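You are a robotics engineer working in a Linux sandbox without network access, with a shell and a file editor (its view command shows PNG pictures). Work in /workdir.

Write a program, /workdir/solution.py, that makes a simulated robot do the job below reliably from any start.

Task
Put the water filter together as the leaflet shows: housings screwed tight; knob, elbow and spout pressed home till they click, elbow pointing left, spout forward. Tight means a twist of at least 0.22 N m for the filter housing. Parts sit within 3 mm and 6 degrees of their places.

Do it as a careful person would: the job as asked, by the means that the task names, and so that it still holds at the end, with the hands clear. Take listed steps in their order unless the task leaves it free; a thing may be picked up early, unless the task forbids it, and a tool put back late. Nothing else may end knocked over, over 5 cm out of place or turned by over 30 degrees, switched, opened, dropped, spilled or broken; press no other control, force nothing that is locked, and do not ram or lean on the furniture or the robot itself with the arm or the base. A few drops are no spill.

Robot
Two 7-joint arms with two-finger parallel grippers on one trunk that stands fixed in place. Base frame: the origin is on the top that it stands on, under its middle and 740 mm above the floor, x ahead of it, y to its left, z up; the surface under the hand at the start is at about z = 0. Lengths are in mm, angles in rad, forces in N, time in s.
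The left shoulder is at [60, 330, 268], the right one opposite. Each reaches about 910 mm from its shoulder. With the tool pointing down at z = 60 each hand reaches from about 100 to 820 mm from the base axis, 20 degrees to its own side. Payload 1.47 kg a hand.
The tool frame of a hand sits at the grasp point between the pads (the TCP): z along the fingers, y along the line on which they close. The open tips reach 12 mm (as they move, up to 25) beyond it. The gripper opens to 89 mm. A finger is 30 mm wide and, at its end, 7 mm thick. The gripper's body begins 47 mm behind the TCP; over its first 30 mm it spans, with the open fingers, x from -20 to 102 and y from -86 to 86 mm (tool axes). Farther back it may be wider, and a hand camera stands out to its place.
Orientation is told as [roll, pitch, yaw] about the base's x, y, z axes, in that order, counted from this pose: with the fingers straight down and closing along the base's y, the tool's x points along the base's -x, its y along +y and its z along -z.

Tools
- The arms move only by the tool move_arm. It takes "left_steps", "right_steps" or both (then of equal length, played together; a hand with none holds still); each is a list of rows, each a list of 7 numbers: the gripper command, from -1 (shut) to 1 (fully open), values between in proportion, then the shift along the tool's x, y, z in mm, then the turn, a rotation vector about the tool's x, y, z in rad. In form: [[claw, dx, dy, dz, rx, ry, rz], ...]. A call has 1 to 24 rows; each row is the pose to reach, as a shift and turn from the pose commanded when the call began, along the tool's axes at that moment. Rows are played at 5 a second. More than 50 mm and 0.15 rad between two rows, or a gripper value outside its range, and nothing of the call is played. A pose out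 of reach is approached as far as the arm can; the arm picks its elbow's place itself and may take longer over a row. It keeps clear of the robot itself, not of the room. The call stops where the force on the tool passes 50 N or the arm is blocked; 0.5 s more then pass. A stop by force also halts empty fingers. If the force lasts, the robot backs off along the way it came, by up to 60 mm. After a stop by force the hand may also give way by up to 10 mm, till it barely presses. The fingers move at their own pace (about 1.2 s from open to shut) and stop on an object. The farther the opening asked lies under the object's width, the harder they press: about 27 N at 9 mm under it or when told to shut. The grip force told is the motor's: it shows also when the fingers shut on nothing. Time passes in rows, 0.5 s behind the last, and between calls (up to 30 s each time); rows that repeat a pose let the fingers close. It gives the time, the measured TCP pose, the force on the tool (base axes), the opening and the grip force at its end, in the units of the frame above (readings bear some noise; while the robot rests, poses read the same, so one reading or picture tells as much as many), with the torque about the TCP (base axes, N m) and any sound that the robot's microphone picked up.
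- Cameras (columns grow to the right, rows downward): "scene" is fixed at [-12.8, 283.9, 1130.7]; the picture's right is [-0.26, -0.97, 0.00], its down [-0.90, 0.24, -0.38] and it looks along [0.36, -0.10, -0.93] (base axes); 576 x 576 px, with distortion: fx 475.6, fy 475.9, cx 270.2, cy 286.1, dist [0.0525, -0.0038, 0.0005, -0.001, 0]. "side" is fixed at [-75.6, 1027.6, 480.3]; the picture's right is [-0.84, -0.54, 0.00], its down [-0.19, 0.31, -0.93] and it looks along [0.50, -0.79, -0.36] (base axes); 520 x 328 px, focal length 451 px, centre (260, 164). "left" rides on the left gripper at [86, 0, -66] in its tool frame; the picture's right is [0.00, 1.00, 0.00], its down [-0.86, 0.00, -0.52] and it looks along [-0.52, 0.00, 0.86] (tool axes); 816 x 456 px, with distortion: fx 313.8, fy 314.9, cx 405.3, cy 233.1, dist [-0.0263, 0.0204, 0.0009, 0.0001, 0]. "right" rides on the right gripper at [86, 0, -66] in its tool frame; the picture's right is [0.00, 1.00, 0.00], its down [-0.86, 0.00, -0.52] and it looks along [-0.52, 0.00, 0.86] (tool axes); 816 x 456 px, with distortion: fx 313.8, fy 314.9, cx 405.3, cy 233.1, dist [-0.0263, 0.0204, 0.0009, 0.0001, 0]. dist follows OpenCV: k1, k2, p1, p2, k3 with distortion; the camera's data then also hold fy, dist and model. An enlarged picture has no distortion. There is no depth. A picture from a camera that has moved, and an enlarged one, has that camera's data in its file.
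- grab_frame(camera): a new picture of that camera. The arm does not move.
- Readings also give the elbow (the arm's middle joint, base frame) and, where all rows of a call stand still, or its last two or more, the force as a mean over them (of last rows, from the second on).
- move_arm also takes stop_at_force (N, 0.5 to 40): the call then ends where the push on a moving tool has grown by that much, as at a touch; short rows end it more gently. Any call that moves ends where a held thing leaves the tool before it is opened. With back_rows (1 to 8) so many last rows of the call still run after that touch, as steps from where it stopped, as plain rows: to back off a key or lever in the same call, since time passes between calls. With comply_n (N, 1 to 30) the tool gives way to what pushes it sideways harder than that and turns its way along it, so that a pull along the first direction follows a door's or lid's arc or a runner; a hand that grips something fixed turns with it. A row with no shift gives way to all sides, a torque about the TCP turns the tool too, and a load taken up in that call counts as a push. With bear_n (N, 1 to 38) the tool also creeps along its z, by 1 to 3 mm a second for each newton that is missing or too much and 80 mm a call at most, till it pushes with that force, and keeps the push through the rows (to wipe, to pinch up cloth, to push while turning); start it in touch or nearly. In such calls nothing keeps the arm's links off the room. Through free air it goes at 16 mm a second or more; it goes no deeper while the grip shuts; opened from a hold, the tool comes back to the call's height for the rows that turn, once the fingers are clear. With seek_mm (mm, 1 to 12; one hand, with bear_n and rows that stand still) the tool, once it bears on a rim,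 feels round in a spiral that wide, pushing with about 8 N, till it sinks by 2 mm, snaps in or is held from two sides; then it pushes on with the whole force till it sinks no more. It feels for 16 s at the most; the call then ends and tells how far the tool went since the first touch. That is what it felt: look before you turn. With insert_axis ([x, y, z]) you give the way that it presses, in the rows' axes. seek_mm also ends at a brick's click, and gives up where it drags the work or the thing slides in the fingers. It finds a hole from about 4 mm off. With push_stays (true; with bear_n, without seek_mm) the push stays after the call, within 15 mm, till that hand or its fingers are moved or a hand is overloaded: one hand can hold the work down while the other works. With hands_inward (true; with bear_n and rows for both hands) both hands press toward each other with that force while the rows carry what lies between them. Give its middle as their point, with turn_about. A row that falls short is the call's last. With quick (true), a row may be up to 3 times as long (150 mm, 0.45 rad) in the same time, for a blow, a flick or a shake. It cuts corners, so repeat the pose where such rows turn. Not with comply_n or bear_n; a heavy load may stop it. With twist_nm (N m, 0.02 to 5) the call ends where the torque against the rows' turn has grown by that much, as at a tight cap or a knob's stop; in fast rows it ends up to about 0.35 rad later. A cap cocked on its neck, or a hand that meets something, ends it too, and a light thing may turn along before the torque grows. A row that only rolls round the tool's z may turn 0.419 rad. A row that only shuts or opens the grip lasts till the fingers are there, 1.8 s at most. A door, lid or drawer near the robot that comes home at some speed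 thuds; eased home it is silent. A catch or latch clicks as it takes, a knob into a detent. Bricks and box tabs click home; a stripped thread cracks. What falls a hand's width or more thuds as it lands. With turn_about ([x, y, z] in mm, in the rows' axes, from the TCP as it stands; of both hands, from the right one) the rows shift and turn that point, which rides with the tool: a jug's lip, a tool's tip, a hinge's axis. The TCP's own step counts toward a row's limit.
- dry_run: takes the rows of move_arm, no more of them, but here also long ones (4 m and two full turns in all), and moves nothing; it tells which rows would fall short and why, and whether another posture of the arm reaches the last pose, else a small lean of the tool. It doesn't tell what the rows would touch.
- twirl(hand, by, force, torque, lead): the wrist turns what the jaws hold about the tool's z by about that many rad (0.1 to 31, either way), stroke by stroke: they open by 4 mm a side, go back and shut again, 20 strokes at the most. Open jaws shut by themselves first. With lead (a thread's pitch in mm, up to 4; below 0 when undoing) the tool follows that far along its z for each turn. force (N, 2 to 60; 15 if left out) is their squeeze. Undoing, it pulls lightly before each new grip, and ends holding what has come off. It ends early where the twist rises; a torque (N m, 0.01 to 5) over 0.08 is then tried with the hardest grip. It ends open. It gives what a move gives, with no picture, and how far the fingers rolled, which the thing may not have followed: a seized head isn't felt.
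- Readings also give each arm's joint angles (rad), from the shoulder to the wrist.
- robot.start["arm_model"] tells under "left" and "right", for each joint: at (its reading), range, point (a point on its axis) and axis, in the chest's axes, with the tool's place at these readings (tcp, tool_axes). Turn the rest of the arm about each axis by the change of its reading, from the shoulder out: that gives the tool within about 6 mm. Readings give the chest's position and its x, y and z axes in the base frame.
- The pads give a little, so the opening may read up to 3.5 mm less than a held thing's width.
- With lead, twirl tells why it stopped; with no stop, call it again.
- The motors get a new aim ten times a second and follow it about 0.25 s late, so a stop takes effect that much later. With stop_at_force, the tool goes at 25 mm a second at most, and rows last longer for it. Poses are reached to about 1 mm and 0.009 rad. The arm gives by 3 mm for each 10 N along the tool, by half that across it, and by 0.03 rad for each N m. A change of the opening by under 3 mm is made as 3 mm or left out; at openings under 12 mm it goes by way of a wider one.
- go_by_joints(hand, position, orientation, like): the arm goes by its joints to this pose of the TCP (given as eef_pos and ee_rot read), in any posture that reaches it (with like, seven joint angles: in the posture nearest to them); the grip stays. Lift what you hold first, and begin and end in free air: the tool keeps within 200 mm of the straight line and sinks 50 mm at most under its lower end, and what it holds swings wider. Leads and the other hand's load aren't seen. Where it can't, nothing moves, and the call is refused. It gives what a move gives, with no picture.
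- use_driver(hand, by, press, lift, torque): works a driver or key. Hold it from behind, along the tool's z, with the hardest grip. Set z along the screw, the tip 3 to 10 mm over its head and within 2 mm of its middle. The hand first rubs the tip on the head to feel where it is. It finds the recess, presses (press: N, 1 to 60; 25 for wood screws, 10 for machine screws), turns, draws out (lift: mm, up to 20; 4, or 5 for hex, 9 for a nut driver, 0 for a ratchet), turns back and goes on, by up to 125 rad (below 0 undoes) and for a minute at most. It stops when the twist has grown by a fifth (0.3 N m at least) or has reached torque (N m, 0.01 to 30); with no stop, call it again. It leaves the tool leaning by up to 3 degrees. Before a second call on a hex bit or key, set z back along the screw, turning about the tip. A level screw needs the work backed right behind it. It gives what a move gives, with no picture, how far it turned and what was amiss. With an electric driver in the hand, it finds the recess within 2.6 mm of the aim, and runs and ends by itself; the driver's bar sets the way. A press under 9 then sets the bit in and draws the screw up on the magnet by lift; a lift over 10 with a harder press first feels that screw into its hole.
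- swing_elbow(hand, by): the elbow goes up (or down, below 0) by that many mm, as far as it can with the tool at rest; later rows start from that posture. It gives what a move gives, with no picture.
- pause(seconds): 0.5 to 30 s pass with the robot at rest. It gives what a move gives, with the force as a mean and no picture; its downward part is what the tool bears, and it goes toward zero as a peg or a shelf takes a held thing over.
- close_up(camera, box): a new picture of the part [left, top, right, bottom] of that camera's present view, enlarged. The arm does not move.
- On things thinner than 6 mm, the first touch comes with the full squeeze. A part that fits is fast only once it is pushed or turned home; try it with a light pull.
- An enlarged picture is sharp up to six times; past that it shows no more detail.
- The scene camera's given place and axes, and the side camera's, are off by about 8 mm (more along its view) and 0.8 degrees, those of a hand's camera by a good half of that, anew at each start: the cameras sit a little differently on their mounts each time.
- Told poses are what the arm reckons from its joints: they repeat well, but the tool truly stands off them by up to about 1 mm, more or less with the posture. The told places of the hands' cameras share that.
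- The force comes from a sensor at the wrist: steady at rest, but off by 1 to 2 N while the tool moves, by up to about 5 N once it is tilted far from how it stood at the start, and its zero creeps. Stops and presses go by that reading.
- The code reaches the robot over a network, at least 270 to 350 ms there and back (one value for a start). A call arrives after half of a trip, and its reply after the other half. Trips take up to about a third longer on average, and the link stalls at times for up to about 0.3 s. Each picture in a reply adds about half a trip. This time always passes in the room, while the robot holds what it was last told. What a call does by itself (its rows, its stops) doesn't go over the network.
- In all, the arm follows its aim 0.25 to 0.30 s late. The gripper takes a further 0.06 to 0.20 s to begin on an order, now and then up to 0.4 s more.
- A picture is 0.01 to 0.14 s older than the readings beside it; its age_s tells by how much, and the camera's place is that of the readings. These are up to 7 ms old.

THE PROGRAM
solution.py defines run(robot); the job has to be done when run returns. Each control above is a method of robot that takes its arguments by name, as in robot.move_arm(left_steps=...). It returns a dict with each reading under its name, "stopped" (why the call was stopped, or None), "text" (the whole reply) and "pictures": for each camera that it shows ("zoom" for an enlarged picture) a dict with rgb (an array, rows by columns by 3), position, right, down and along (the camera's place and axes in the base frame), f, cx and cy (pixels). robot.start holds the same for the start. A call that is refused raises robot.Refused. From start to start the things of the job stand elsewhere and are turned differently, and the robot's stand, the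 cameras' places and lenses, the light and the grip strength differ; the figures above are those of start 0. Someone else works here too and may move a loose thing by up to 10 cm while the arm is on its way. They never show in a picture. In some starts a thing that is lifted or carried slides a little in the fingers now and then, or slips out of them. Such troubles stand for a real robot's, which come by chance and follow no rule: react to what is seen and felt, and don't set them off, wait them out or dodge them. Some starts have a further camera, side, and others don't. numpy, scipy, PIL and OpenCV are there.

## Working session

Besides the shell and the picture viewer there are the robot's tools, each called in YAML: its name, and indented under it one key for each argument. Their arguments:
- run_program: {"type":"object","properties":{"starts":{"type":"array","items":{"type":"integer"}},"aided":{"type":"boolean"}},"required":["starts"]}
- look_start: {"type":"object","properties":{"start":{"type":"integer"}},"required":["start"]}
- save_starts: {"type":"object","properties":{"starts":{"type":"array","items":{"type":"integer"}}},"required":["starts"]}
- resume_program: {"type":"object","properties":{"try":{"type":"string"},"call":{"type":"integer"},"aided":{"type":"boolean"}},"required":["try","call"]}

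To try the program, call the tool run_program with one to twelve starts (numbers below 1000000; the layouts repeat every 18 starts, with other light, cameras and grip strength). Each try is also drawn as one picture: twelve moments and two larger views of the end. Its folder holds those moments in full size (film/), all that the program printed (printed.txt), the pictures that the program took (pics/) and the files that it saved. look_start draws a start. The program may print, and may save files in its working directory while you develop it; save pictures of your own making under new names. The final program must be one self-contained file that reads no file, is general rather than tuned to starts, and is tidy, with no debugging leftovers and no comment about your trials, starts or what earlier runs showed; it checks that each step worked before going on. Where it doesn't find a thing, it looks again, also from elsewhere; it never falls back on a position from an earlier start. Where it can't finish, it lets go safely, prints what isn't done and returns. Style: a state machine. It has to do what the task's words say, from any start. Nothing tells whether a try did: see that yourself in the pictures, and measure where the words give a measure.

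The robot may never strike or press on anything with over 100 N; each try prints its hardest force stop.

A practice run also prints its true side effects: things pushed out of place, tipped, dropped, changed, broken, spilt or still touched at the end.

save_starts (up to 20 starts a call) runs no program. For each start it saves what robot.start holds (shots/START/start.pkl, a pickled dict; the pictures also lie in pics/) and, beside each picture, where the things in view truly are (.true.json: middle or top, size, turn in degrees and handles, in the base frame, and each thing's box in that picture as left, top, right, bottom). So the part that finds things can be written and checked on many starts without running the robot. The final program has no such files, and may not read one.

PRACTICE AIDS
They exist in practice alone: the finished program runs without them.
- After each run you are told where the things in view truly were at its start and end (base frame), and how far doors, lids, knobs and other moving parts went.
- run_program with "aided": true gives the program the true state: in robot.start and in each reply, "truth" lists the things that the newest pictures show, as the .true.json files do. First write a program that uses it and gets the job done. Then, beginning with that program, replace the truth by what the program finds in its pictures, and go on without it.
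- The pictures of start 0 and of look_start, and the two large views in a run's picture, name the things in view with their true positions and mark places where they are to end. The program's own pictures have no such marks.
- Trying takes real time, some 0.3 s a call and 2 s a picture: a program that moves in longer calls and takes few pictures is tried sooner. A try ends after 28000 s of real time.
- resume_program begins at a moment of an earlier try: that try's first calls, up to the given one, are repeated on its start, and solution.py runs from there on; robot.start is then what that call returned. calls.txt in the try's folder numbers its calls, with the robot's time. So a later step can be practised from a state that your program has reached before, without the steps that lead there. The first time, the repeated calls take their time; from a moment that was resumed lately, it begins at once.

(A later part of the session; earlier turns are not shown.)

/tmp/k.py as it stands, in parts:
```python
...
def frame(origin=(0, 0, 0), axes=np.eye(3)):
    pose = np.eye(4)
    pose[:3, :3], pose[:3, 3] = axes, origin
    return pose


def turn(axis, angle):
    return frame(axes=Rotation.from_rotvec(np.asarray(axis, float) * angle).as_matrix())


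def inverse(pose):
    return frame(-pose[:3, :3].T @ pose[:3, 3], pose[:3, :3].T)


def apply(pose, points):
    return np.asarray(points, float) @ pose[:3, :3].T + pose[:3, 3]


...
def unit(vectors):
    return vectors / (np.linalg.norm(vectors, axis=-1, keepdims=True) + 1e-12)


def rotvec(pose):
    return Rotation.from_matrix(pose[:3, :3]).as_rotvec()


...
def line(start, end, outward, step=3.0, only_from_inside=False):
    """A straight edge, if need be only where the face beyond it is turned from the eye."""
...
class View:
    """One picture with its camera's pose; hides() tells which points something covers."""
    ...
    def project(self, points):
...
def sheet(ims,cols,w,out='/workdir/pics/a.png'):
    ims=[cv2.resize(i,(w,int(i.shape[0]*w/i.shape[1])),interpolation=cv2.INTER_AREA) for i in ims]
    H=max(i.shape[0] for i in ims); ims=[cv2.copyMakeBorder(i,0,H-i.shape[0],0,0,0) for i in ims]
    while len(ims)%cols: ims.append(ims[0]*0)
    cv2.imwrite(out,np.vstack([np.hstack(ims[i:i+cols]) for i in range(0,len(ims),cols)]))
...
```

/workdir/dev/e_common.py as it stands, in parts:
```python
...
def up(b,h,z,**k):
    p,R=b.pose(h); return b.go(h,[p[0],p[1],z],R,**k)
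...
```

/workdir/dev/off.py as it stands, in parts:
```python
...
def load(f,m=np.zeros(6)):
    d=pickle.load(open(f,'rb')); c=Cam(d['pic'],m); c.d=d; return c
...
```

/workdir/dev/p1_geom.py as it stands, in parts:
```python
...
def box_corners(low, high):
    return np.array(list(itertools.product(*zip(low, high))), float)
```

View /workdir/pics/a.png

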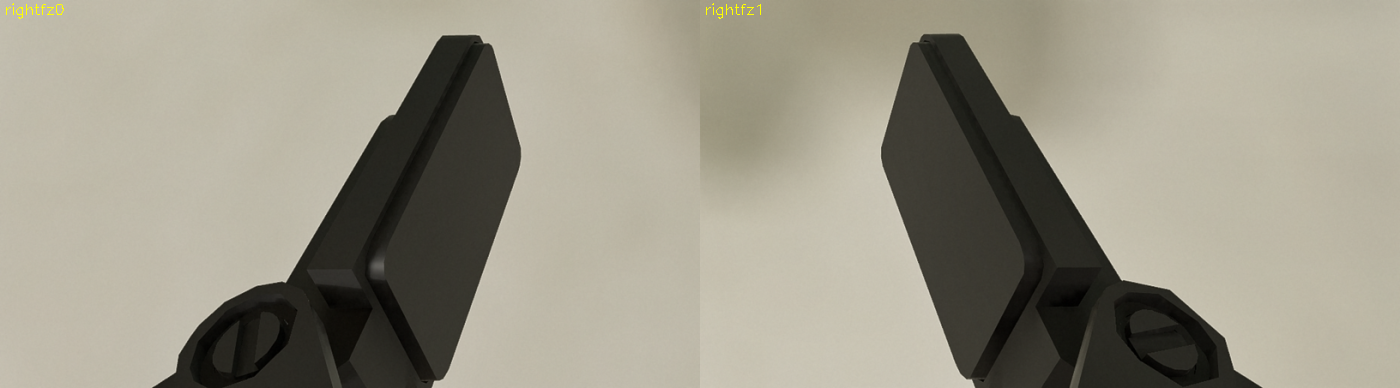

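```bash
cd /workdir/dev; cat > p4_solids.py <<'EOF'

# --------------------------------------------------------------------------------------
# Solids: boxes and cylinders that take up room and hide what lies behind them
# --------------------------------------------------------------------------------------


@dataclass
class Solid:
    pose: np.ndarray
    half: np.ndarray
    is_round: bool = False
    is_floor: bool = False      # a well-known surface that the fingers may come close to


def block(low, high, **manner):
    return Solid(frame(np.add(low, high) / 2), np.abs(np.subtract(high, low)) / 2, **manner)


def rod(radius, start, end):
    along = np.subtract(end, start)
    axes = Rotation.align_vectors([along], [Z])[0].as_matrix()
    half = np.array([radius, radius, np.linalg.norm(along) / 2])
    return Solid(frame(np.add(start, end) / 2, axes), half, is_round=True)


def post(radius, low, high, x=0.0, y=0.0):
    return block((x - radius, y - radius, low), (x + radius, y + radius, high), is_round=True)


def moved(pose, solids):
    return [replace(solid, pose=pose @ solid.pose) for solid in solids]


def skin(solids, step=12.0):
    """Points all over the solids' surfaces."""
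    found = []
    for solid in solids:
        ticks = [np.linspace(-1, 1, int(np.ceil(2 * half / step)) + 1) for half in solid.half]
        grid = np.stack(np.meshgrid(*ticks), -1).reshape(-1, 3)
        grid = grid[np.abs(grid).max(1) == 1]
        if solid.is_round:
            grid[:, :2] = unit(grid[:, :2]) * np.abs(grid[:, :2]).max(1, keepdims=True)
        found.append(apply(solid.pose, grid * solid.half))
    return np.concatenate(found)


class Solids:
    FLOOR_GAIN = 8.0            # a gap to a floor counts this many times

    def __init__(self, solids):
        self.back = np.array([inverse(solid.pose) for solid in solids])
        self.half = np.array([solid.half for solid in solids])[:, None]
        self.is_round = np.array([solid.is_round for solid in solids])[:, None]
        self.gain = np.array([self.FLOOR_GAIN if solid.is_floor else 1.0 for solid in solids])[:, None]

    def _local(self, points, which=slice(None)):
        back = self.back[which]
        return np.atleast_2d(points) @ back[:, :3, :3].transpose(0, 2, 1) + back[:, None, :3, 3]

    def _gaps(self, points, which=slice(None)):
        local = np.abs(self._local(points, which))
        radial = np.hypot(local[..., :1], local[..., 1:2])
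        across = np.where(self.is_round[which, None], radial * (1, 0), local[..., :2])
        out = np.concatenate([across, local[..., 2:]], -1) - self.half[which]
        return np.linalg.norm(np.maximum(out, 0), axis=-1) + np.minimum(out.max(-1), 0)

    def gap(self, points, radii=0.0, enough=40.0):
        """The least distance from balls round the points to any solid, up to enough."""
        middle = points.mean(0)
        size = np.max(np.linalg.norm(points - middle, axis=1) + radii)
        near = self._gaps(middle)[:, 0] < size + enough
        return float(np.min((self._gaps(points, near) - radii) * self.gain[near], initial=enough))

    def hides(self, eye, points):
        start = self._local(eye)
        ray = self._local(points + 2.5 * unit(eye - points)) - start + 1e-9
        one, other = (-self.half - start) / ray, (self.half - start) / ray
        enter, leave = np.minimum(one, other).max(-1), np.maximum(one, other).min(-1)
        a, b = np.sum(ray[..., :2] ** 2, -1), np.sum(ray[..., :2] * start[..., :2], -1)
        square = b * b - a * (np.sum(start[..., :2] ** 2, -1) - self.half[..., 0] ** 2)
        root = np.sqrt(np.maximum(square, 0))
        enter = np.where(self.is_round, np.maximum(enter, (-b - root) / a), enter)
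        leave = np.where(self.is_round, np.minimum(leave, (-b + root) / a), leave)
        return np.any(np.maximum(enter, 0) < np.minimum(leave, 1), 0)

EOF
cat > p5_hand.py <<'EOF'

# --------------------------------------------------------------------------------------
# The hand, in the tool's frame
# --------------------------------------------------------------------------------------

FULL_OPENING = 89.0
DOWN = frame(axes=np.diag([-1.0, 1.0, -1.0]))
CAMERA_MOUNT = frame((86.5, 0, -66.8), Rotation.from_matrix(
    [[0, -0.8562, -0.5167], [1, 0, 0], [0, -0.5167, 0.8562]]).as_matrix())
CAMERA_SLANT = np.arcsin(0.5167)


def tip_reach(opening):
    """How far the fingertips stand beyond the TCP: the fingers swing on links of 55 mm."""
    return np.sqrt(55 ** 2 - (opening / 2 - 8.9) ** 2) - 30


def finger_solids(opening):
    inner, tip = opening / 2, tip_reach(opening)
    steps = ((0, 7, tip - 12, tip), (0, 14, tip - 38, tip - 12), (3, 25, tip - 50, tip - 38),
             (3, 33, tip - 62, tip - 50), (3, max(42, 53 - inner), -100, tip - 62))
    return [block((-16, side * (inner + near), back), (16, side * (inner + far), front))
            for side in (1, -1) for near, far, back, front in steps]


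HAND_BODY = [
    block((-23, -52, -77), (23, 52, -47)), block((-38, -52, -150), (38, 52, -77)),
    post(42, -260, -150), block((-58, -16, -120), (-34, 16, -82)), block((-12, -56, -174), (12, -38, -153)),
    block((73, -13, -99), (110, 13, -67)), rod(13, (36, 0, -122), (82, 0, -90)),
]


@functools.lru_cache(None)
def hand_skin(opening):
    return np.r_[skin(finger_solids(opening), 11), skin(HAND_BODY, 22)]


def finger_outline(opening):
    """The edges of the wide open fingers against the room, as the hand's camera sees them."""
    tip = tip_reach(opening)
    edges = (((-14.85, 0, -35), (-14.85, 0, -10), -X), ((-9, 0, -1.25), (8, 0, -1.25), Z),
             ((16, 6.8, -19), (16, 6.8, -8), Y), ((8, 13.7, -37), (8, 13.7, -18), Y),
             ((14, 2.6, -0.5), (14, 5.6, -0.5), Z))
    shift = np.array([0, opening / 2, tip])
    return [("dark", line((start + shift) * mirror, (end + shift) * mirror, outward * mirror, step=0.6))
            for mirror in ((1, 1, 1), (1, -1, 1)) for start, end, outward in edges]

EOF
cat > p7_arm.py <<'EOF'

# --------------------------------------------------------------------------------------
# The arms
# --------------------------------------------------------------------------------------


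class Setback(Exception):
    """A step did not go as it should."""


class Linkage:
    """An arm's kinematics, for many postures at once."""

    def __init__(self, model, chest):
        self.home = np.array(model["at"])
        self.low, self.high = np.array(model["range"]).T
        self.points = apply(chest, model["point"])
        self.axes = unit(np.array(model["axis"]) @ chest[:3, :3].T)
        self.tool = chest @ frame(model["tcp"], Rotation.from_matrix(np.transpose(model["tool_axes"])).as_matrix())
        self.shoulder = self.points[0]

    def forward(self, angles):
        """The tool's poses, and each joint's place and axis."""
        angles = np.atleast_2d(angles)
        chain, points, axes = np.tile(np.eye(4), (len(angles), 1, 1)), [], []
        for point, axis, change in zip(self.points, self.axes, (angles - self.home).T):
            points.append(chain[:, :3, :3] @ point + chain[:, :3, 3])
            axes.append(chain[:, :3, :3] @ axis)
            joint = np.tile(np.eye(4), (len(angles), 1, 1))
            joint[:, :3, :3] = Rotation.from_rotvec(change[:, None] * axis).as_matrix()
            joint[:, :3, 3] = point - joint[:, :3, :3] @ point
            chain = chain @ joint
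        return chain @ self.tool, np.stack(points, 1), np.stack(axes, 1)

    def solve(self, poses):
        """Elbow-up postures for the poses, and how far each is from a limit (below 0: out of reach)."""
        poses = np.reshape(poses, (-1, 4, 4))
        wrist = poses[:, :3, 3] - 240 * poses[:, :3, 2] - self.shoulder
        angles = np.tile([0.0, 0.0, 0.0, 1.8, 0.0, 1.3, 0.0], (len(poses), 1))
        angles[:, 0] = np.arctan2(wrist[:, 1], wrist[:, 0])
        free = [0, 1, 3, 4, 5, 6]
        for round_ in range(30):
            tool, points, axes = self.forward(angles)
            twist = Rotation.from_matrix(poses[:, :3, :3] @ tool[:, :3, :3].transpose(0, 2, 1)).as_rotvec()
            if round_ == 0:
                angles[:, 6] = np.sum(twist * axes[:, 6], 1)
                continue
            miss = np.c_[(poses[:, :3, 3] - tool[:, :3, 3]) / 300, twist]
            slopes = np.concatenate([np.cross(axes, tool[:, None, :3, 3] - points) / 300, axes], 2)[:, free]
            step = np.linalg.solve(slopes @ slopes.transpose(0, 2, 1) + 1e-3 * np.eye(6),
                                   slopes @ miss[..., None])[..., 0]
            angles[:, free] += step / np.maximum(np.abs(step).max(1, keepdims=True) / 0.4, 1)
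            angles[:, 3] = np.clip(angles[:, 3], 0.05, 3.15)
        angles = (angles + np.pi) % (2 * np.pi) - np.pi
        leeway = np.minimum(angles - self.low, self.high - angles).min(1)
        return angles, np.where(np.linalg.norm(miss, axis=1) < 3e-3, leeway, -1.0)

    def bones(self, angles):
        """The tool's poses, and the shoulder, elbow, wrist and flange of each posture."""
        tool, points, _ = self.forward(angles)
        return tool, points[:, [0, 3, 5, 6]]


class Arm:
    LINK_RADIUS = 62.0

    def __init__(self, robot, name, readings):
        self.robot, self.name, self.readings = robot, name, readings
        chest = frame(readings["chest position"], np.transpose(readings["chest axes"]))
        self.linkage = Linkage(readings["arm_model"][name], chest)
        self.side = np.sign(self.linkage.shoulder[1])
        self.mount = CAMERA_MOUNT
        self.claw = 1.0
        self.sounds = []
        self.lens = readings["pictures"][name]

    def read(self, name):
        return np.array(self.readings[f"{self.name}_{name}"], float)

    @property
    def pose(self):
        return frame(self.read("eef_pos"), Rotation.from_euler("xyz", self.read("ee_rot")).as_matrix()) @ DOWN

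    @property
    def opening(self):
        return float(self.read("opening"))

    def solids(self, angles=None):
        """The room that the arm takes up."""
        tool, bones = self.linkage.bones(self.read("joint angles") if angles is None else angles)
        links = [rod(self.LINK_RADIUS, start - 40 * unit(end - start), end + 40 * unit(end - start))
                 for start, end in zip(bones[0], bones[0, 1:])]
        return links + moved(tool[0], HAND_BODY + finger_solids(self.opening))

    def gaps(self, angles, obstacles, points):
        """The room left round the arm, and round the points that ride on its tool, in each posture."""
        found = []
        for tool, (_, elbow, wrist, flange) in zip(*self.linkage.bones(angles)):
            balls = np.r_[np.linspace(elbow, wrist, 7), [flange]]
            radii = self.LINK_RADIUS + np.array([10, 3, 0, 0, 0, 0, 0, -15])
            found.append(min(obstacles.gap(apply(tool, points)), obstacles.gap(balls, radii)))
        return np.array(found)

    def call(self, control, **arguments):
        """Run one of the robot's controls; tell why it was stopped, if it was."""
        reply = getattr(self.robot, control)(**arguments)
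        self.readings.update(reply)
        self.sounds += re.findall(r"\w+", " ".join(re.findall(r"heard: (.*)", reply["text"])))
        return reply["stopped"]

    def play(self, steps, **manner):
        rows = [[self.claw, *map(float, step)] for step in steps]
        return self.call("move_arm", **{f"{self.name}_steps": rows}, **manner)

    def go(self, goal, step=25.0, **manner):
        """Move the tool straight to the goal."""
        while True:
            change = inverse(self.pose) @ goal
            whole = np.r_[change[:3, 3], rotvec(change)]
            count = 1 + int(max(np.linalg.norm(whole[:3]) / step, np.linalg.norm(whole[3:]) / 0.12))
            stopped = self.play([whole * k / count for k in range(1, min(count, 24) + 1)], **manner)
            if stopped or count <= 24:
                return stopped

    def swing(self, angles, pose):
        """Go by the joints to this posture, which has the tool at pose."""
        orientation = Rotation.from_matrix((pose @ DOWN)[:3, :3]).as_euler("xyz")
        return self.call("go_by_joints", hand=self.name, position=pose[:3, 3].tolist(),
                         orientation=orientation.tolist(), like=angles.tolist())

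    def grip(self, opening):
        self.claw = float(np.clip(2 * opening / FULL_OPENING - 1, -1, 1))
        self.play([np.zeros(6)])

    def look(self, around=None):
        """A picture at rest: the whole view, or the part of it round some points, enlarged."""
        self.call("pause", seconds=0.5)
        pose = self.pose @ self.mount
        if around is None:
            return View(self.robot.grab_frame(camera=self.name)["pictures"][self.name], pose)
        whole = View(self.lens, pose)
        pixels = whole.project(around)
        low, high = pixels.min(0), pixels.max(0)
        size = whole.size * np.clip(np.max((high - low + 16) / whole.size), 1 / 6, 1)
        corner = np.clip((low + high - size) / 2, 0, whole.size - size)
        box = [int(value) for value in (*corner, *(corner + size))]
        return View(self.robot.close_up(camera=self.name, box=box)["pictures"]["zoom"], pose)

EOF
sed -i '1,2d' p1_geom.py; sed -i '1i import functools\nimport itertools\nimport re\nfrom dataclasses import dataclass, field, replace' p1_geom.py; head -12 p1_geom.py
cat > t1.py <<'EOF'
d=pickle.load(open('/workdir/shots/9/start.pkl','rb')); print([k for k in d]); print({k:v for k,v in d['pictures']['left'].items() if k!='rgb'})
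a=Arm(None,'right',d); L=a.linkage
rng=np.random.default_rng(0)
P=np.array([frame([rng.uniform(100,700),rng.uniform(-700,200),rng.uniform(30,400)])@turn(Z,rng.uniform(-3.14,3.14))@turn(Y,rng.uniform(-.8,.8))@DOWN for i in range(500)])
t=time.time(); q,l=L.solve(P); print(time.time()-t,(l>0).mean(),(l==-1).mean())
r=np.linalg.norm(P[:,:2,3]-L.shoulder[:2],axis=1); print(np.sort(r[l==-1]).round())
print(np.abs(q[l>0][:,4]).max(), len(hand_skin(60)))
S=Solids(Arm(None,'left',d).solids()+[post(20,0,100,300+i*10,-300) for i in range(30)])
t=time.time(); g=a.gaps(q[:100],S,hand_skin(60)); print(time.time()-t,g[:20])
EOF
cat p1_geom.py p2_outline.py p3_view.py p4_solids.py p5_hand.py p7_arm.py util.py t1.py > /tmp/k.py; python3 /tmp/k.py
```

```text
import functools
import itertools
import re
from dataclasses import dataclass, field, replace

import cv2
import numpy as np
from scipy.spatial.transform import Rotation
from scipy.stats import qmc

# --------------------------------------------------------------------------------------
# Frames: 4 x 4 matrices, lengths in mm
['stopped', 'text', 't', 'left_eef_pos', 'left_ee_rot', 'left_wrist_force', 'left_torque', 'left_opening', 'left_gripper_force', 'left_joint angles', 'left_elbow', 'right_eef_pos', 'right_ee_rot', 'right_wrist_force', 'right_torque', 'right_opening', 'right_gripper_force', 'right_joint angles', 'right_elbow', 'chest position', 'chest axes', 'pictures', 'arm_model']
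{'position': array([310.5, 235.3, 344.7]), 'right': array([0., 1., 0.]), 'down': array([ 0.86, -0.  ,  0.52]), 'along': array([ 0.52, -0.  , -0.86]), 'f': 313.8, 'cx': 405.3, 'cy': 233.1, 'fy': 314.9, 'dist': array([-0.03,  0.02,  0.  ,  0.  ,  0.  ]), 'model': 'radial', 'age_s': 0.095}
0.04236006736755371 0.858 0.114
[ 57.  62.  98. 123. 140. 147. 153. 168. 174. 184. 187. 203. 204. 229. 252. 255. 256. 291. 306. 497. 516. 550. 557. 576. 583. 587. 593. 599. 599. 603. 603. 604. 613.
 617. 619. 622. 628. 635. 647. 647. 655. 665. 673. 674. 680. 683. 685. 688. 690. 691. 696. 718. 719. 730. 738. 755. 779.]
2.2958400227242515 902
0.058057308197021484 [ 40.    40.    40.    40.    40.   -34.93   3.8   40.    40.    40.    40.    40.    40.    40.    11.38  40.    40.    40.   -11.76  40.  ]
```

```bash
cd /workdir/dev; python3 - <<'EOF'
s=open('p7_arm.py').read()
s=s.replace('''    def swing(self, angles, pose):
        """Go by the joints to this posture, which has the tool at pose."""
        orientation = Rotation.from_matrix((pose @ DOWN)[:3, :3]).as_euler("xyz")
        return self.call("go_by_joints", hand=self.name, position=pose[:3, 3].tolist(),
                         orientation=orientation.tolist(), like=angles.tolist())
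''','''    def route(self, goal, obstacles, points):
        """Postures that lead from the present one to the goal posture, clear of the obstacles."""
        start = self.read("joint angles")

        def stops_over(angles):
            tool = self.linkage.forward(angles)[0][0]
            inward = unit((self.linkage.shoulder - tool[:3, 3]) * (1, 1, 0))
            stops, leeway = self.linkage.solve([frame(up * Z + back * inward) @ tool
                                                for up, back in ((70, 0), (70, 90), (200, 0), (200, 130))])
            return [stop for stop in stops[leeway > 0.05] if self.gaps(stop, obstacles, points)[0] > 20]

        @functools.lru_cache(None)
        def is_clear(one, other):
            path = np.linspace(one, other, 3 + int(np.linalg.norm(np.subtract(other, one) * self.LEVERS) / 20))
            gaps = self.gaps(path, obstacles, points)
            ramp = 2.5 * np.arange(len(path)) - 3
            return np.all(gaps >= np.minimum(20, np.minimum(gaps[0] + ramp, gaps[-1] + ramp[::-1])))

        ways = [[tuple(angles) for angles in (start, first, second, goal) if angles is not None]
                for first in [None, *stops_over(start)] for second in [None, *stops_over(goal)]]
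        ways.sort(key=lambda way: np.linalg.norm(np.diff(way, axis=0) * self.LEVERS, axis=1).sum() + 50 * len(way))
        for way in ways:
            if all(map(is_clear, way, way[1:])):
                return [stop for one, other in zip(way, way[1:])
                        for stop in np.linspace(one, other, 2 + int(abs(other[0] - one[0]) / 1.2))[1:]]
        raise Setback(f"the {self.name} arm has no clear way")

    def travel(self, goal, obstacles, points):
        """Go by the joints to a pose of the tool."""
        angles, leeway = self.linkage.solve(goal)
        if leeway[0] < 0:
            raise Setback(f"the {self.name} arm does not reach there")
        stops = self.route(angles[0], obstacles, points)
        for stop, pose in zip(stops, [*self.linkage.forward(stops)[0][:-1], goal]):
            orientation = Rotation.from_matrix((pose @ DOWN)[:3, :3]).as_euler("xyz")
            stopped = self.call("go_by_joints", hand=self.name, position=pose[:3, 3].tolist(),
                                orientation=orientation.tolist(), like=stop.tolist())
            if stopped:
                raise Setback(stopped)
''')
s=s.replace('''    LINK_RADIUS = 62.0
''','''    LINK_RADIUS = 62.0
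    LEVERS = np.array([550, 550, 350, 450, 250, 300, 110])     # mm of travel for a rad of each joint
''')
open('p7_arm.py','w').write(s)
EOF
cat > t2.py <<'EOF'
import pickle
def run(robot):
    rd=dict(robot.start); arms=[Arm(robot,n,rd) for n in ('left','right')]
    prior=[block((600,-2000,-100),(900,2000,1500)),block((-200,-2000,-100),(900,2000,190)),block((480,-2000,0),(900,2000,270))]
    def go(a,p):
        o=arms[a is arms[0]]
        a.travel(p,Solids(prior+o.solids()),hand_skin(89))
    def park(a):
        go(a,frame(a.linkage.shoulder*(1,1,0)+400*Z)@turn(Z,a.side*.9)@frame(300*X)@turn(Z,np.pi)@DOWN)
    def station(x,y,z,yaw,slant):
        return frame((x,y,z))@turn(Z,yaw+np.pi)@turn(Y,slant)@DOWN@frame(-CAMERA_MOUNT[:3,3])
    for a in sorted(arms,key=lambda a:-a.pose[2,3]):
        try: park(a)
        except Setback as e: print(a.name,e)
    out=[]
    def snap(a,around=None):
        v=a.look(around); out.append(dict(hand=a.name,pose=a.pose,opening=a.opening,rgb=v.rgb,f=v.focal[0],fy=v.focal[1],cx=v.centre[0],cy=v.centre[1],dist=v.lens,zoom=around is not None))
    for a in arms:
        for y,yaw in ((470,0.),(130,-.3)):
            for sl,x in ((CAMERA_SLANT,390),(0,420)):
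                go(a,station(x,y*a.side,450,yaw*a.side,sl)); snap(a); print(a.name,a.read('joint angles'),a.read('eef_pos'))
                if sl:
                    for s in (1,-1): snap(a,apply(a.pose,box_corners((-16,s*44,-25),(16,s*59,13))))
        park(a)
    pickle.dump(out,open('survey.pkl','wb'))
EOF
cat p1_geom.py p2_outline.py p3_view.py p4_solids.py p5_hand.py p7_arm.py t2.py > ../solution.py; python3 - <<'EOF'
import sys; sys.path.insert(0,'/workdir')
from solution import *
p=frame((300,0,450))@turn(Z,np.pi)@turn(Y,CAMERA_SLANT)@DOWN@frame(-CAMERA_MOUNT[:3,3]); print((p@CAMERA_MOUNT).round(2),p.round(2))
EOF
```

```text
[[ -0.  -1.   0. 300.]
 [ -1.   0.   0.   0.]
 [ -0.  -0.  -1. 450.]
 [  0.   0.   0.   1.]] [[  0.86  -0.     0.52 260.46]
 [ -0.    -1.    -0.     0.  ]
 [  0.52   0.    -0.86 348.11]
 [  0.     0.     0.     1.  ]]
```

run_program:
  starts: [0,1,6]

```text
start 0: the program ran to its end; ended at 62 s after 49 calls; force stops 0; side effects: none; picture: runs/015_start0/film.png
truly, at the start (base frame, mm): water filter base middle [492.0, 80.0, 31.0], turned 93.0 degrees; rubber seal middle [234.0, 473.0, 15.0], turned 0.0 degrees; sediment cartridge middle [434.0, 364.0, 47.0], turned 0.0 degrees; rubber seal middle [334.0, 473.0, 15.0], turned 0.0 degrees; carbon cartridge middle [269.0, 348.0, 47.0], turned -118.0 degrees; rubber seal middle [434.0, 474.0, 15.0], turned 0.0 degrees; mineral cartridge middle [334.0, 364.0, 47.0], turned 0.0 degrees; filter housing middle [265.0, -288.0, 32.0], turned -20.0 degrees; filter housing middle [354.0, -187.0, 57.0], turned -1.0 degrees; filter housing middle [454.0, -189.0, 57.0], turned -1.0 degrees; filter spout middle [451.0, -315.0, 88.0], turned -2.0 degrees; inlet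 elbow middle [351.0, -290.0, 28.0], turned 89.0 degrees; flow knob middle [89.0, -187.0, 9.0], turned 145.0 degrees; housing tray middle [353.0, -242.0, 10.0], turned -91.0 degrees; cartridge tray middle [334.0, 419.0, 6.0], turned -90.0 degrees; water filter leaflet middle [630.0, 507.0, 133.0], turned -88.0 degrees
truly, at the end (base frame, mm): water filter base middle [492.0, 80.0, 31.0], turned 93.0 degrees; rubber seal middle [234.0, 473.0, 15.0], turned 0.0 degrees; sediment cartridge middle [434.0, 364.0, 47.0], turned 0.0 degrees; rubber seal middle [334.0, 473.0, 15.0], turned 0.0 degrees; carbon cartridge middle [269.0, 348.0, 47.0], turned -118.0 degrees; rubber seal middle [434.0, 474.0, 15.0], turned 0.0 degrees; mineral cartridge middle [334.0, 364.0, 47.0], turned 0.0 degrees; filter housing middle [265.0, -288.0, 32.0], turned -20.0 degrees; filter housing middle [354.0, -187.0, 57.0], turned -1.0 degrees; filter housing middle [454.0, -189.0, 57.0], turned -1.0 degrees; filter spout middle [451.0, -315.0, 88.0], turned -2.0 degrees; inlet elbow middle [351.0, -290.0, 28.0], turned 89.0 degrees; flow knob middle [89.0, -187.0, 9.0], turned 145.0 degrees; checked napkin middle [130.0, -569.0, 17.0], its own corners [[77.0, -566.0, 25.0], [139.0, -657.0, 3.0], [106.0, -611.0, 32.0], [70.0, -458.0, 3.0]], 19% lying open; cartridge tray middle [334.0, 419.0, 6.0], turned -90.0 degrees
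left [-0.658 -0.927  0.007  2.592  0.374  1.061 -0.768] [350.6 470.3 348. ]
left [-0.483 -0.557  0.007  2.107  0.003  1.588 -0.48 ] [333.5 469.8 383. ]
left [ 0.661 -0.866  0.009  2.581 -0.223  0.929  0.456] [352.2 141.7 348.2]
left [ 0.565 -0.485 -0.005  2.053  0.     1.574  0.262] [337.8 155.9 383.7]
right [-0.658 -0.929  0.009  2.592  0.372  1.063 -0.761] [ 350.2 -469.6  348.1]
right [-0.482 -0.553  0.005  2.103  0.005  1.592 -0.48 ] [ 333.9 -469.7  382.7]
right [ 0.663 -0.867  0.007  2.583 -0.223  0.927  0.457] [ 352.2 -141.8  348.4]
right [ 0.565 -0.49  -0.005  2.056  0.     1.573  0.258] [ 336.8 -156.   383.7]

start 1: the program ran to its end; ended at 64 s after 48 calls; force stops 0; side effects: none; picture: runs/015_start1/film.png
truly, at the start (base frame, mm): water filter base middle [375.0, -284.0, 31.0], turned 24.0 degrees; rubber seal middle [140.0, 114.0, 15.0], turned -3.0 degrees; sediment cartridge middle [333.0, -8.0, 47.0], turned -3.0 degrees; rubber seal middle [240.0, 108.0, 15.0], turned -3.0 degrees; carbon cartridge middle [152.0, 46.0, 47.0], turned -108.0 degrees; rubber seal middle [340.0, 102.0, 15.0], turned -3.0 degrees; mineral cartridge middle [233.0, -2.0, 47.0], turned -3.0 degrees; filter housing middle [33.0, -543.0, 28.0], turned -103.0 degrees; filter housing middle [258.0, -577.0, 57.0], turned -6.0 degrees; filter housing middle [357.0, -587.0, 57.0], turned -6.0 degrees; filter spout middle [344.0, -712.0, 88.0], turned -6.0 degrees; inlet elbow middle [247.0, -679.0, 28.0], turned 84.0 degrees; flow knob middle [109.0, -617.0, 13.0], turned 92.0 degrees; water filter leaflet middle [530.0, 97.0, 133.0], turned -87.0 degrees; cartridge tray middle [237.0, 53.0, 6.0], turned -93.0 degrees; checked napkin middle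 [30.0, -919.0, 17.0], its own corners [[-23.0, -916.0, 25.0], [39.0, -1007.0, 3.0], [6.0, -961.0, 32.0], [-30.0, -808.0, 3.0]], 19% lying open
truly, at the end (base frame, mm): water filter base middle [375.0, -284.0, 31.0], turned 24.0 degrees; rubber seal middle [140.0, 114.0, 15.0], turned -3.0 degrees; sediment cartridge middle [333.0, -8.0, 47.0], turned -3.0 degrees; rubber seal middle [240.0, 108.0, 15.0], turned -3.0 degrees; carbon cartridge middle [152.0, 46.0, 47.0], turned -108.0 degrees; rubber seal middle [340.0, 102.0, 15.0], turned -3.0 degrees; mineral cartridge middle [233.0, -2.0, 47.0], turned -3.0 degrees; filter housing middle [33.0, -543.0, 28.0], turned -103.0 degrees; filter housing middle [258.0, -577.0, 57.0], turned -6.0 degrees; filter housing middle [357.0, -587.0, 57.0], turned -6.0 degrees; filter spout middle [344.0, -712.0, 88.0], turned -6.0 degrees; inlet elbow middle [247.0, -679.0, 28.0], turned 84.0 degrees; flow knob middle [109.0, -617.0, 13.0], turned 92.0 degrees; housing tray middle [252.0, -631.0, 10.0], turned -96.0 degrees
left [-0.658 -0.929  0.009  2.594  0.374  1.058 -0.764] [350.7 470.  348.1]
left [-0.485 -0.557  0.009  2.107  0.003  1.588 -0.478] [333.9 470.2 382.5]
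left [ 0.658 -0.867  0.014  2.585 -0.223  0.925  0.459] [352.2 141.4 348.2]
left [ 5.600e-01 -4.850e-01  0.000e+00  2.053e+00  2.000e-03  1.576e+00
  2.580e-01] [337.4 155.6 383.4]
right [-0.658 -0.927  0.005  2.59   0.372  1.063 -0.768] [ 350.3 -470.5  348.4]
right [-4.850e-01 -5.530e-01  1.000e-02  2.103e+00  2.000e-03  1.593e+00
 -4.750e-01] [ 333.6 -469.9  383.2]
right [ 0.661 -0.867  0.01   2.585 -0.225  0.925  0.464] [ 352.3 -141.8  348.1]
right [ 5.620e-01 -4.900e-01 -2.000e-03  2.058e+00  0.000e+00  1.569e+00
  2.640e-01] [ 337.3 -155.9  383. ]

start 6: the program ran to its end; ended at 63 s after 47 calls; force stops 0; side effects: none; picture: runs/015_start6/film.png
truly, at the start (base frame, mm): water filter base middle [553.0, -279.0, 31.0], turned -173.0 degrees; rubber seal middle [255.0, 109.0, 15.0], turned -3.0 degrees; sediment cartridge middle [448.0, -13.0, 47.0], turned -3.0 degrees; rubber seal middle [355.0, 103.0, 15.0], turned -3.0 degrees; carbon cartridge middle [221.0, 19.0, 47.0], turned 93.0 degrees; rubber seal middle [454.0, 97.0, 15.0], turned -3.0 degrees; mineral cartridge middle [348.0, -7.0, 47.0], turned -3.0 degrees; filter housing middle [112.0, -550.0, 28.0], turned -110.0 degrees; filter housing middle [359.0, -493.0, 57.0], turned -3.0 degrees; filter housing middle [459.0, -498.0, 57.0], turned -3.0 degrees; filter spout middle [452.0, -624.0, 88.0], turned -3.0 degrees; inlet elbow middle [354.0, -597.0, 28.0], turned 87.0 degrees; flow knob middle [295.0, -555.0, 13.0], turned 47.0 degrees; cartridge tray middle [351.0, 48.0, 6.0], turned -93.0 degrees; housing tray middle [356.0, -548.0, 10.0], turned -93.0 degrees; water filter leaflet middle [638.0, 137.0, 133.0], turned -92.0 degrees
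truly, at the end (base frame, mm): water filter base middle [553.0, -279.0, 31.0], turned -173.0 degrees; rubber seal middle [255.0, 109.0, 15.0], turned -3.0 degrees; sediment cartridge middle [448.0, -13.0, 47.0], turned -3.0 degrees; rubber seal middle [355.0, 103.0, 15.0], turned -3.0 degrees; carbon cartridge middle [221.0, 19.0, 47.0], turned 93.0 degrees; rubber seal middle [454.0, 97.0, 15.0], turned -3.0 degrees; mineral cartridge middle [348.0, -7.0, 47.0], turned -3.0 degrees; filter housing middle [112.0, -550.0, 28.0], turned -110.0 degrees; filter housing middle [359.0, -493.0, 57.0], turned -3.0 degrees; filter housing middle [459.0, -498.0, 57.0], turned -3.0 degrees; filter spout middle [452.0, -624.0, 88.0], turned -3.0 degrees; inlet elbow middle [354.0, -597.0, 28.0], turned 87.0 degrees; flow knob middle [295.0, -555.0, 13.0], turned 47.0 degrees; housing tray middle [356.0, -548.0, 10.0], turned -93.0 degrees
left [-0.658 -0.929  0.007  2.592  0.374  1.059 -0.768] [350.7 470.2 347.9]
left [-0.485 -0.555  0.009  2.103  0.003  1.59  -0.478] [333.8 469.8 383. ]
left [ 0.661 -0.866  0.01   2.585 -0.227  0.923  0.463] [352.6 141.4 347.8]
left [ 5.640e-01 -4.820e-01  0.000e+00  2.051e+00 -2.000e-03  1.576e+00
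  2.640e-01] [337.6 155.2 383. ]
right [-6.530e-01 -9.270e-01  2.000e-03  2.590e+00  3.740e-01  1.063e+00
 -7.640e-01] [ 350.6 -469.7  348.2]
right [-0.489 -0.557  0.01   2.105  0.005  1.592 -0.48 ] [ 333.3 -469.8  383.1]
right [ 0.663 -0.864  0.009  2.581 -0.225  0.929  0.457] [ 352.5 -141.8  347.9]
right [ 5.640e-01 -4.890e-01 -2.000e-03  2.056e+00  0.000e+00  1.571e+00
  2.650e-01] [ 337.7 -155.2  383.3]
```

```bash
cd /workdir/dev; sed -i 's/angles\[:, 0\] = np.arctan2(wrist\[:, 1\], wrist\[:, 0\])/angles[:, 0] = np.arctan2(wrist[:, 1], wrist[:, 0]) * self.axes[0, 2]/' p7_arm.py; cat > t3.py <<'EOF'
S=pickle.load(open(sys.argv[1]+'/survey.pkl','rb'))
sheet([s['rgb'][:,:,::-1] for s in S if not s['zoom']],2,700)
EOF
cat p1_geom.py util.py t3.py > /tmp/k.py; python3 /tmp/k.py ../runs/015_start1; ls -la --time-style=full-iso ../runs/015_start*/survey.pkl
```

```text
-rw-r--r-- 1 agent agent 17808340 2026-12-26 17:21:05.679502434 +0000 ../runs/015_start0/survey.pkl
-rw-r--r-- 1 agent agent 17808340 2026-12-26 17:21:04.667502397 +0000 ../runs/015_start1/survey.pkl
-rw-r--r-- 1 agent agent 17808340 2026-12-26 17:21:00.095502230 +0000 ../runs/015_start6/survey.pkl
```

View /workdir/pics/a.png

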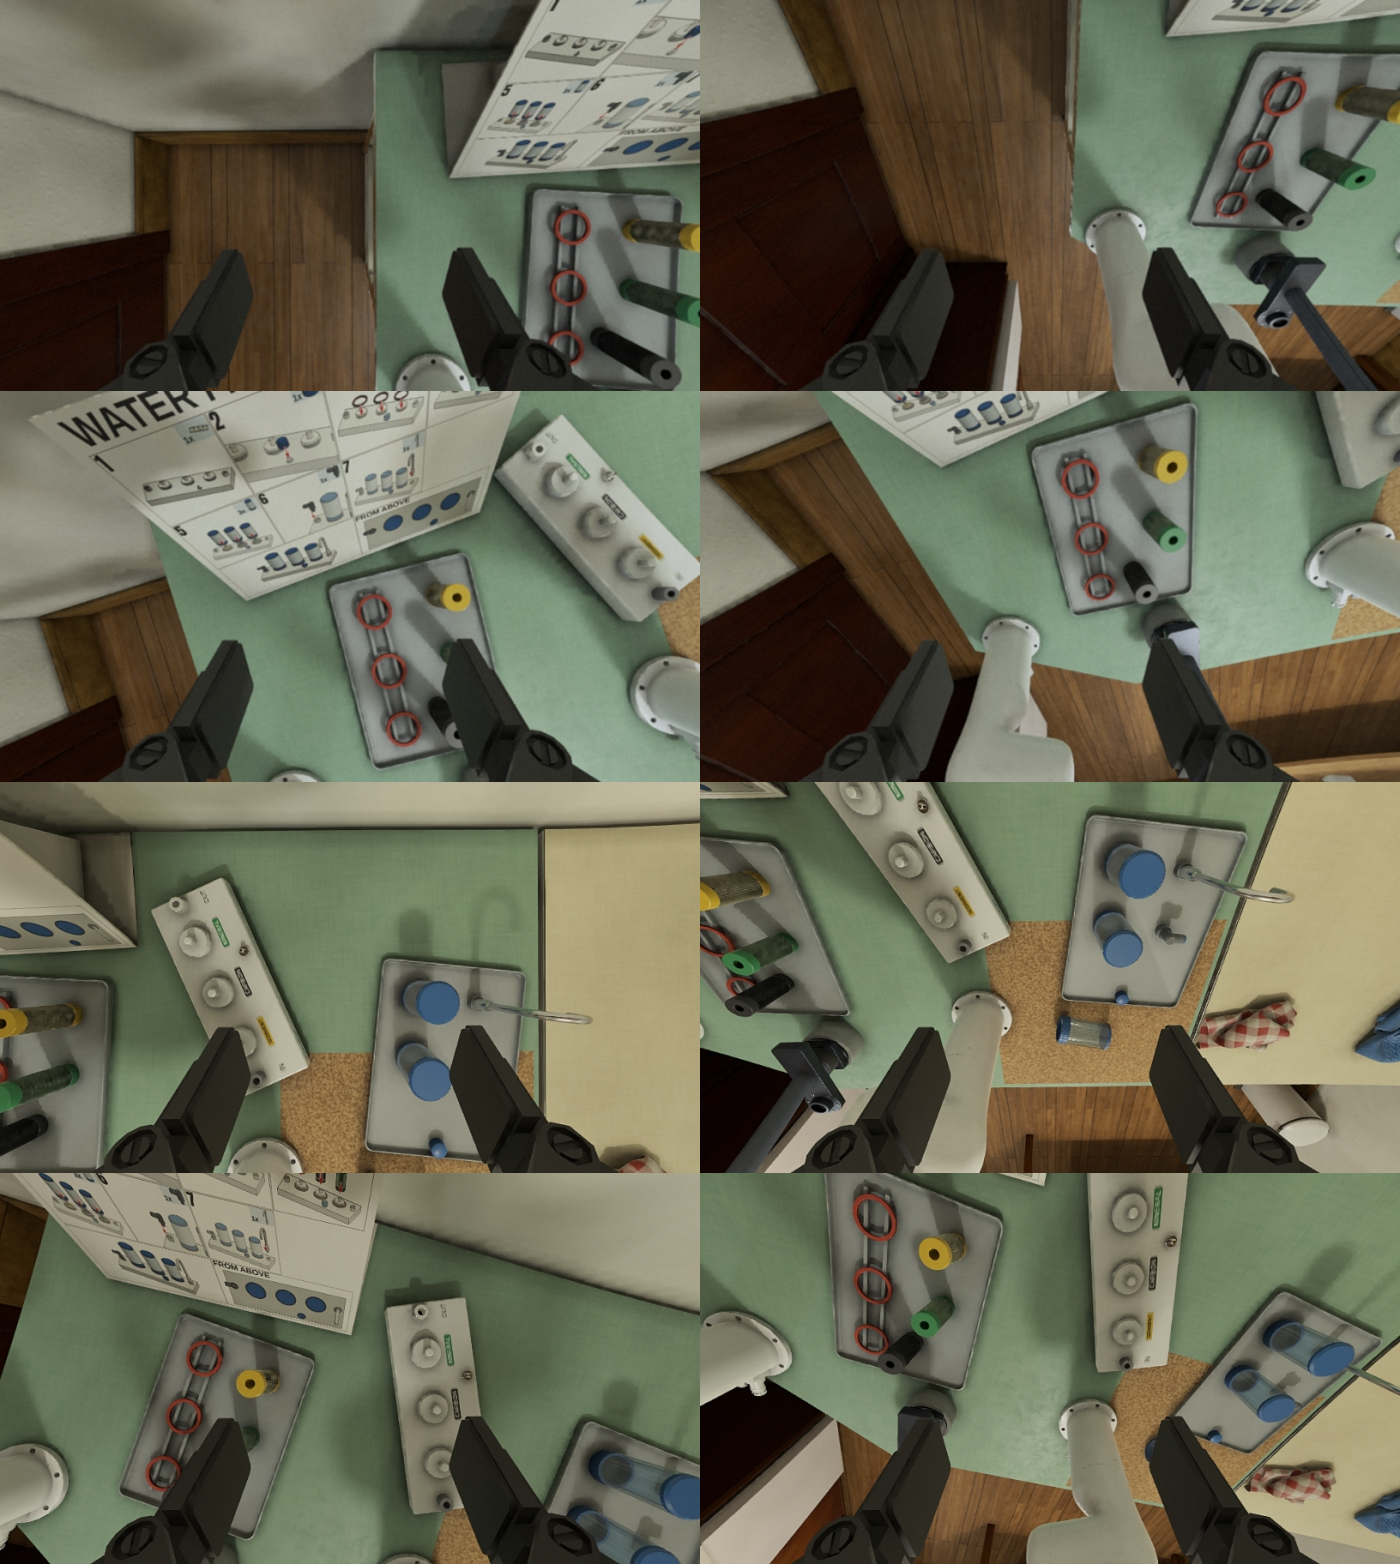

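```bash
cd /workdir/dev; sed -i "s/; print(a.name,a.read('joint angles'),a.read('eef_pos'))//" t2.py; cat p1_geom.py p2_outline.py p3_view.py p4_solids.py p5_hand.py p7_arm.py t2.py > ../solution.py
```

```text
(no output)
```

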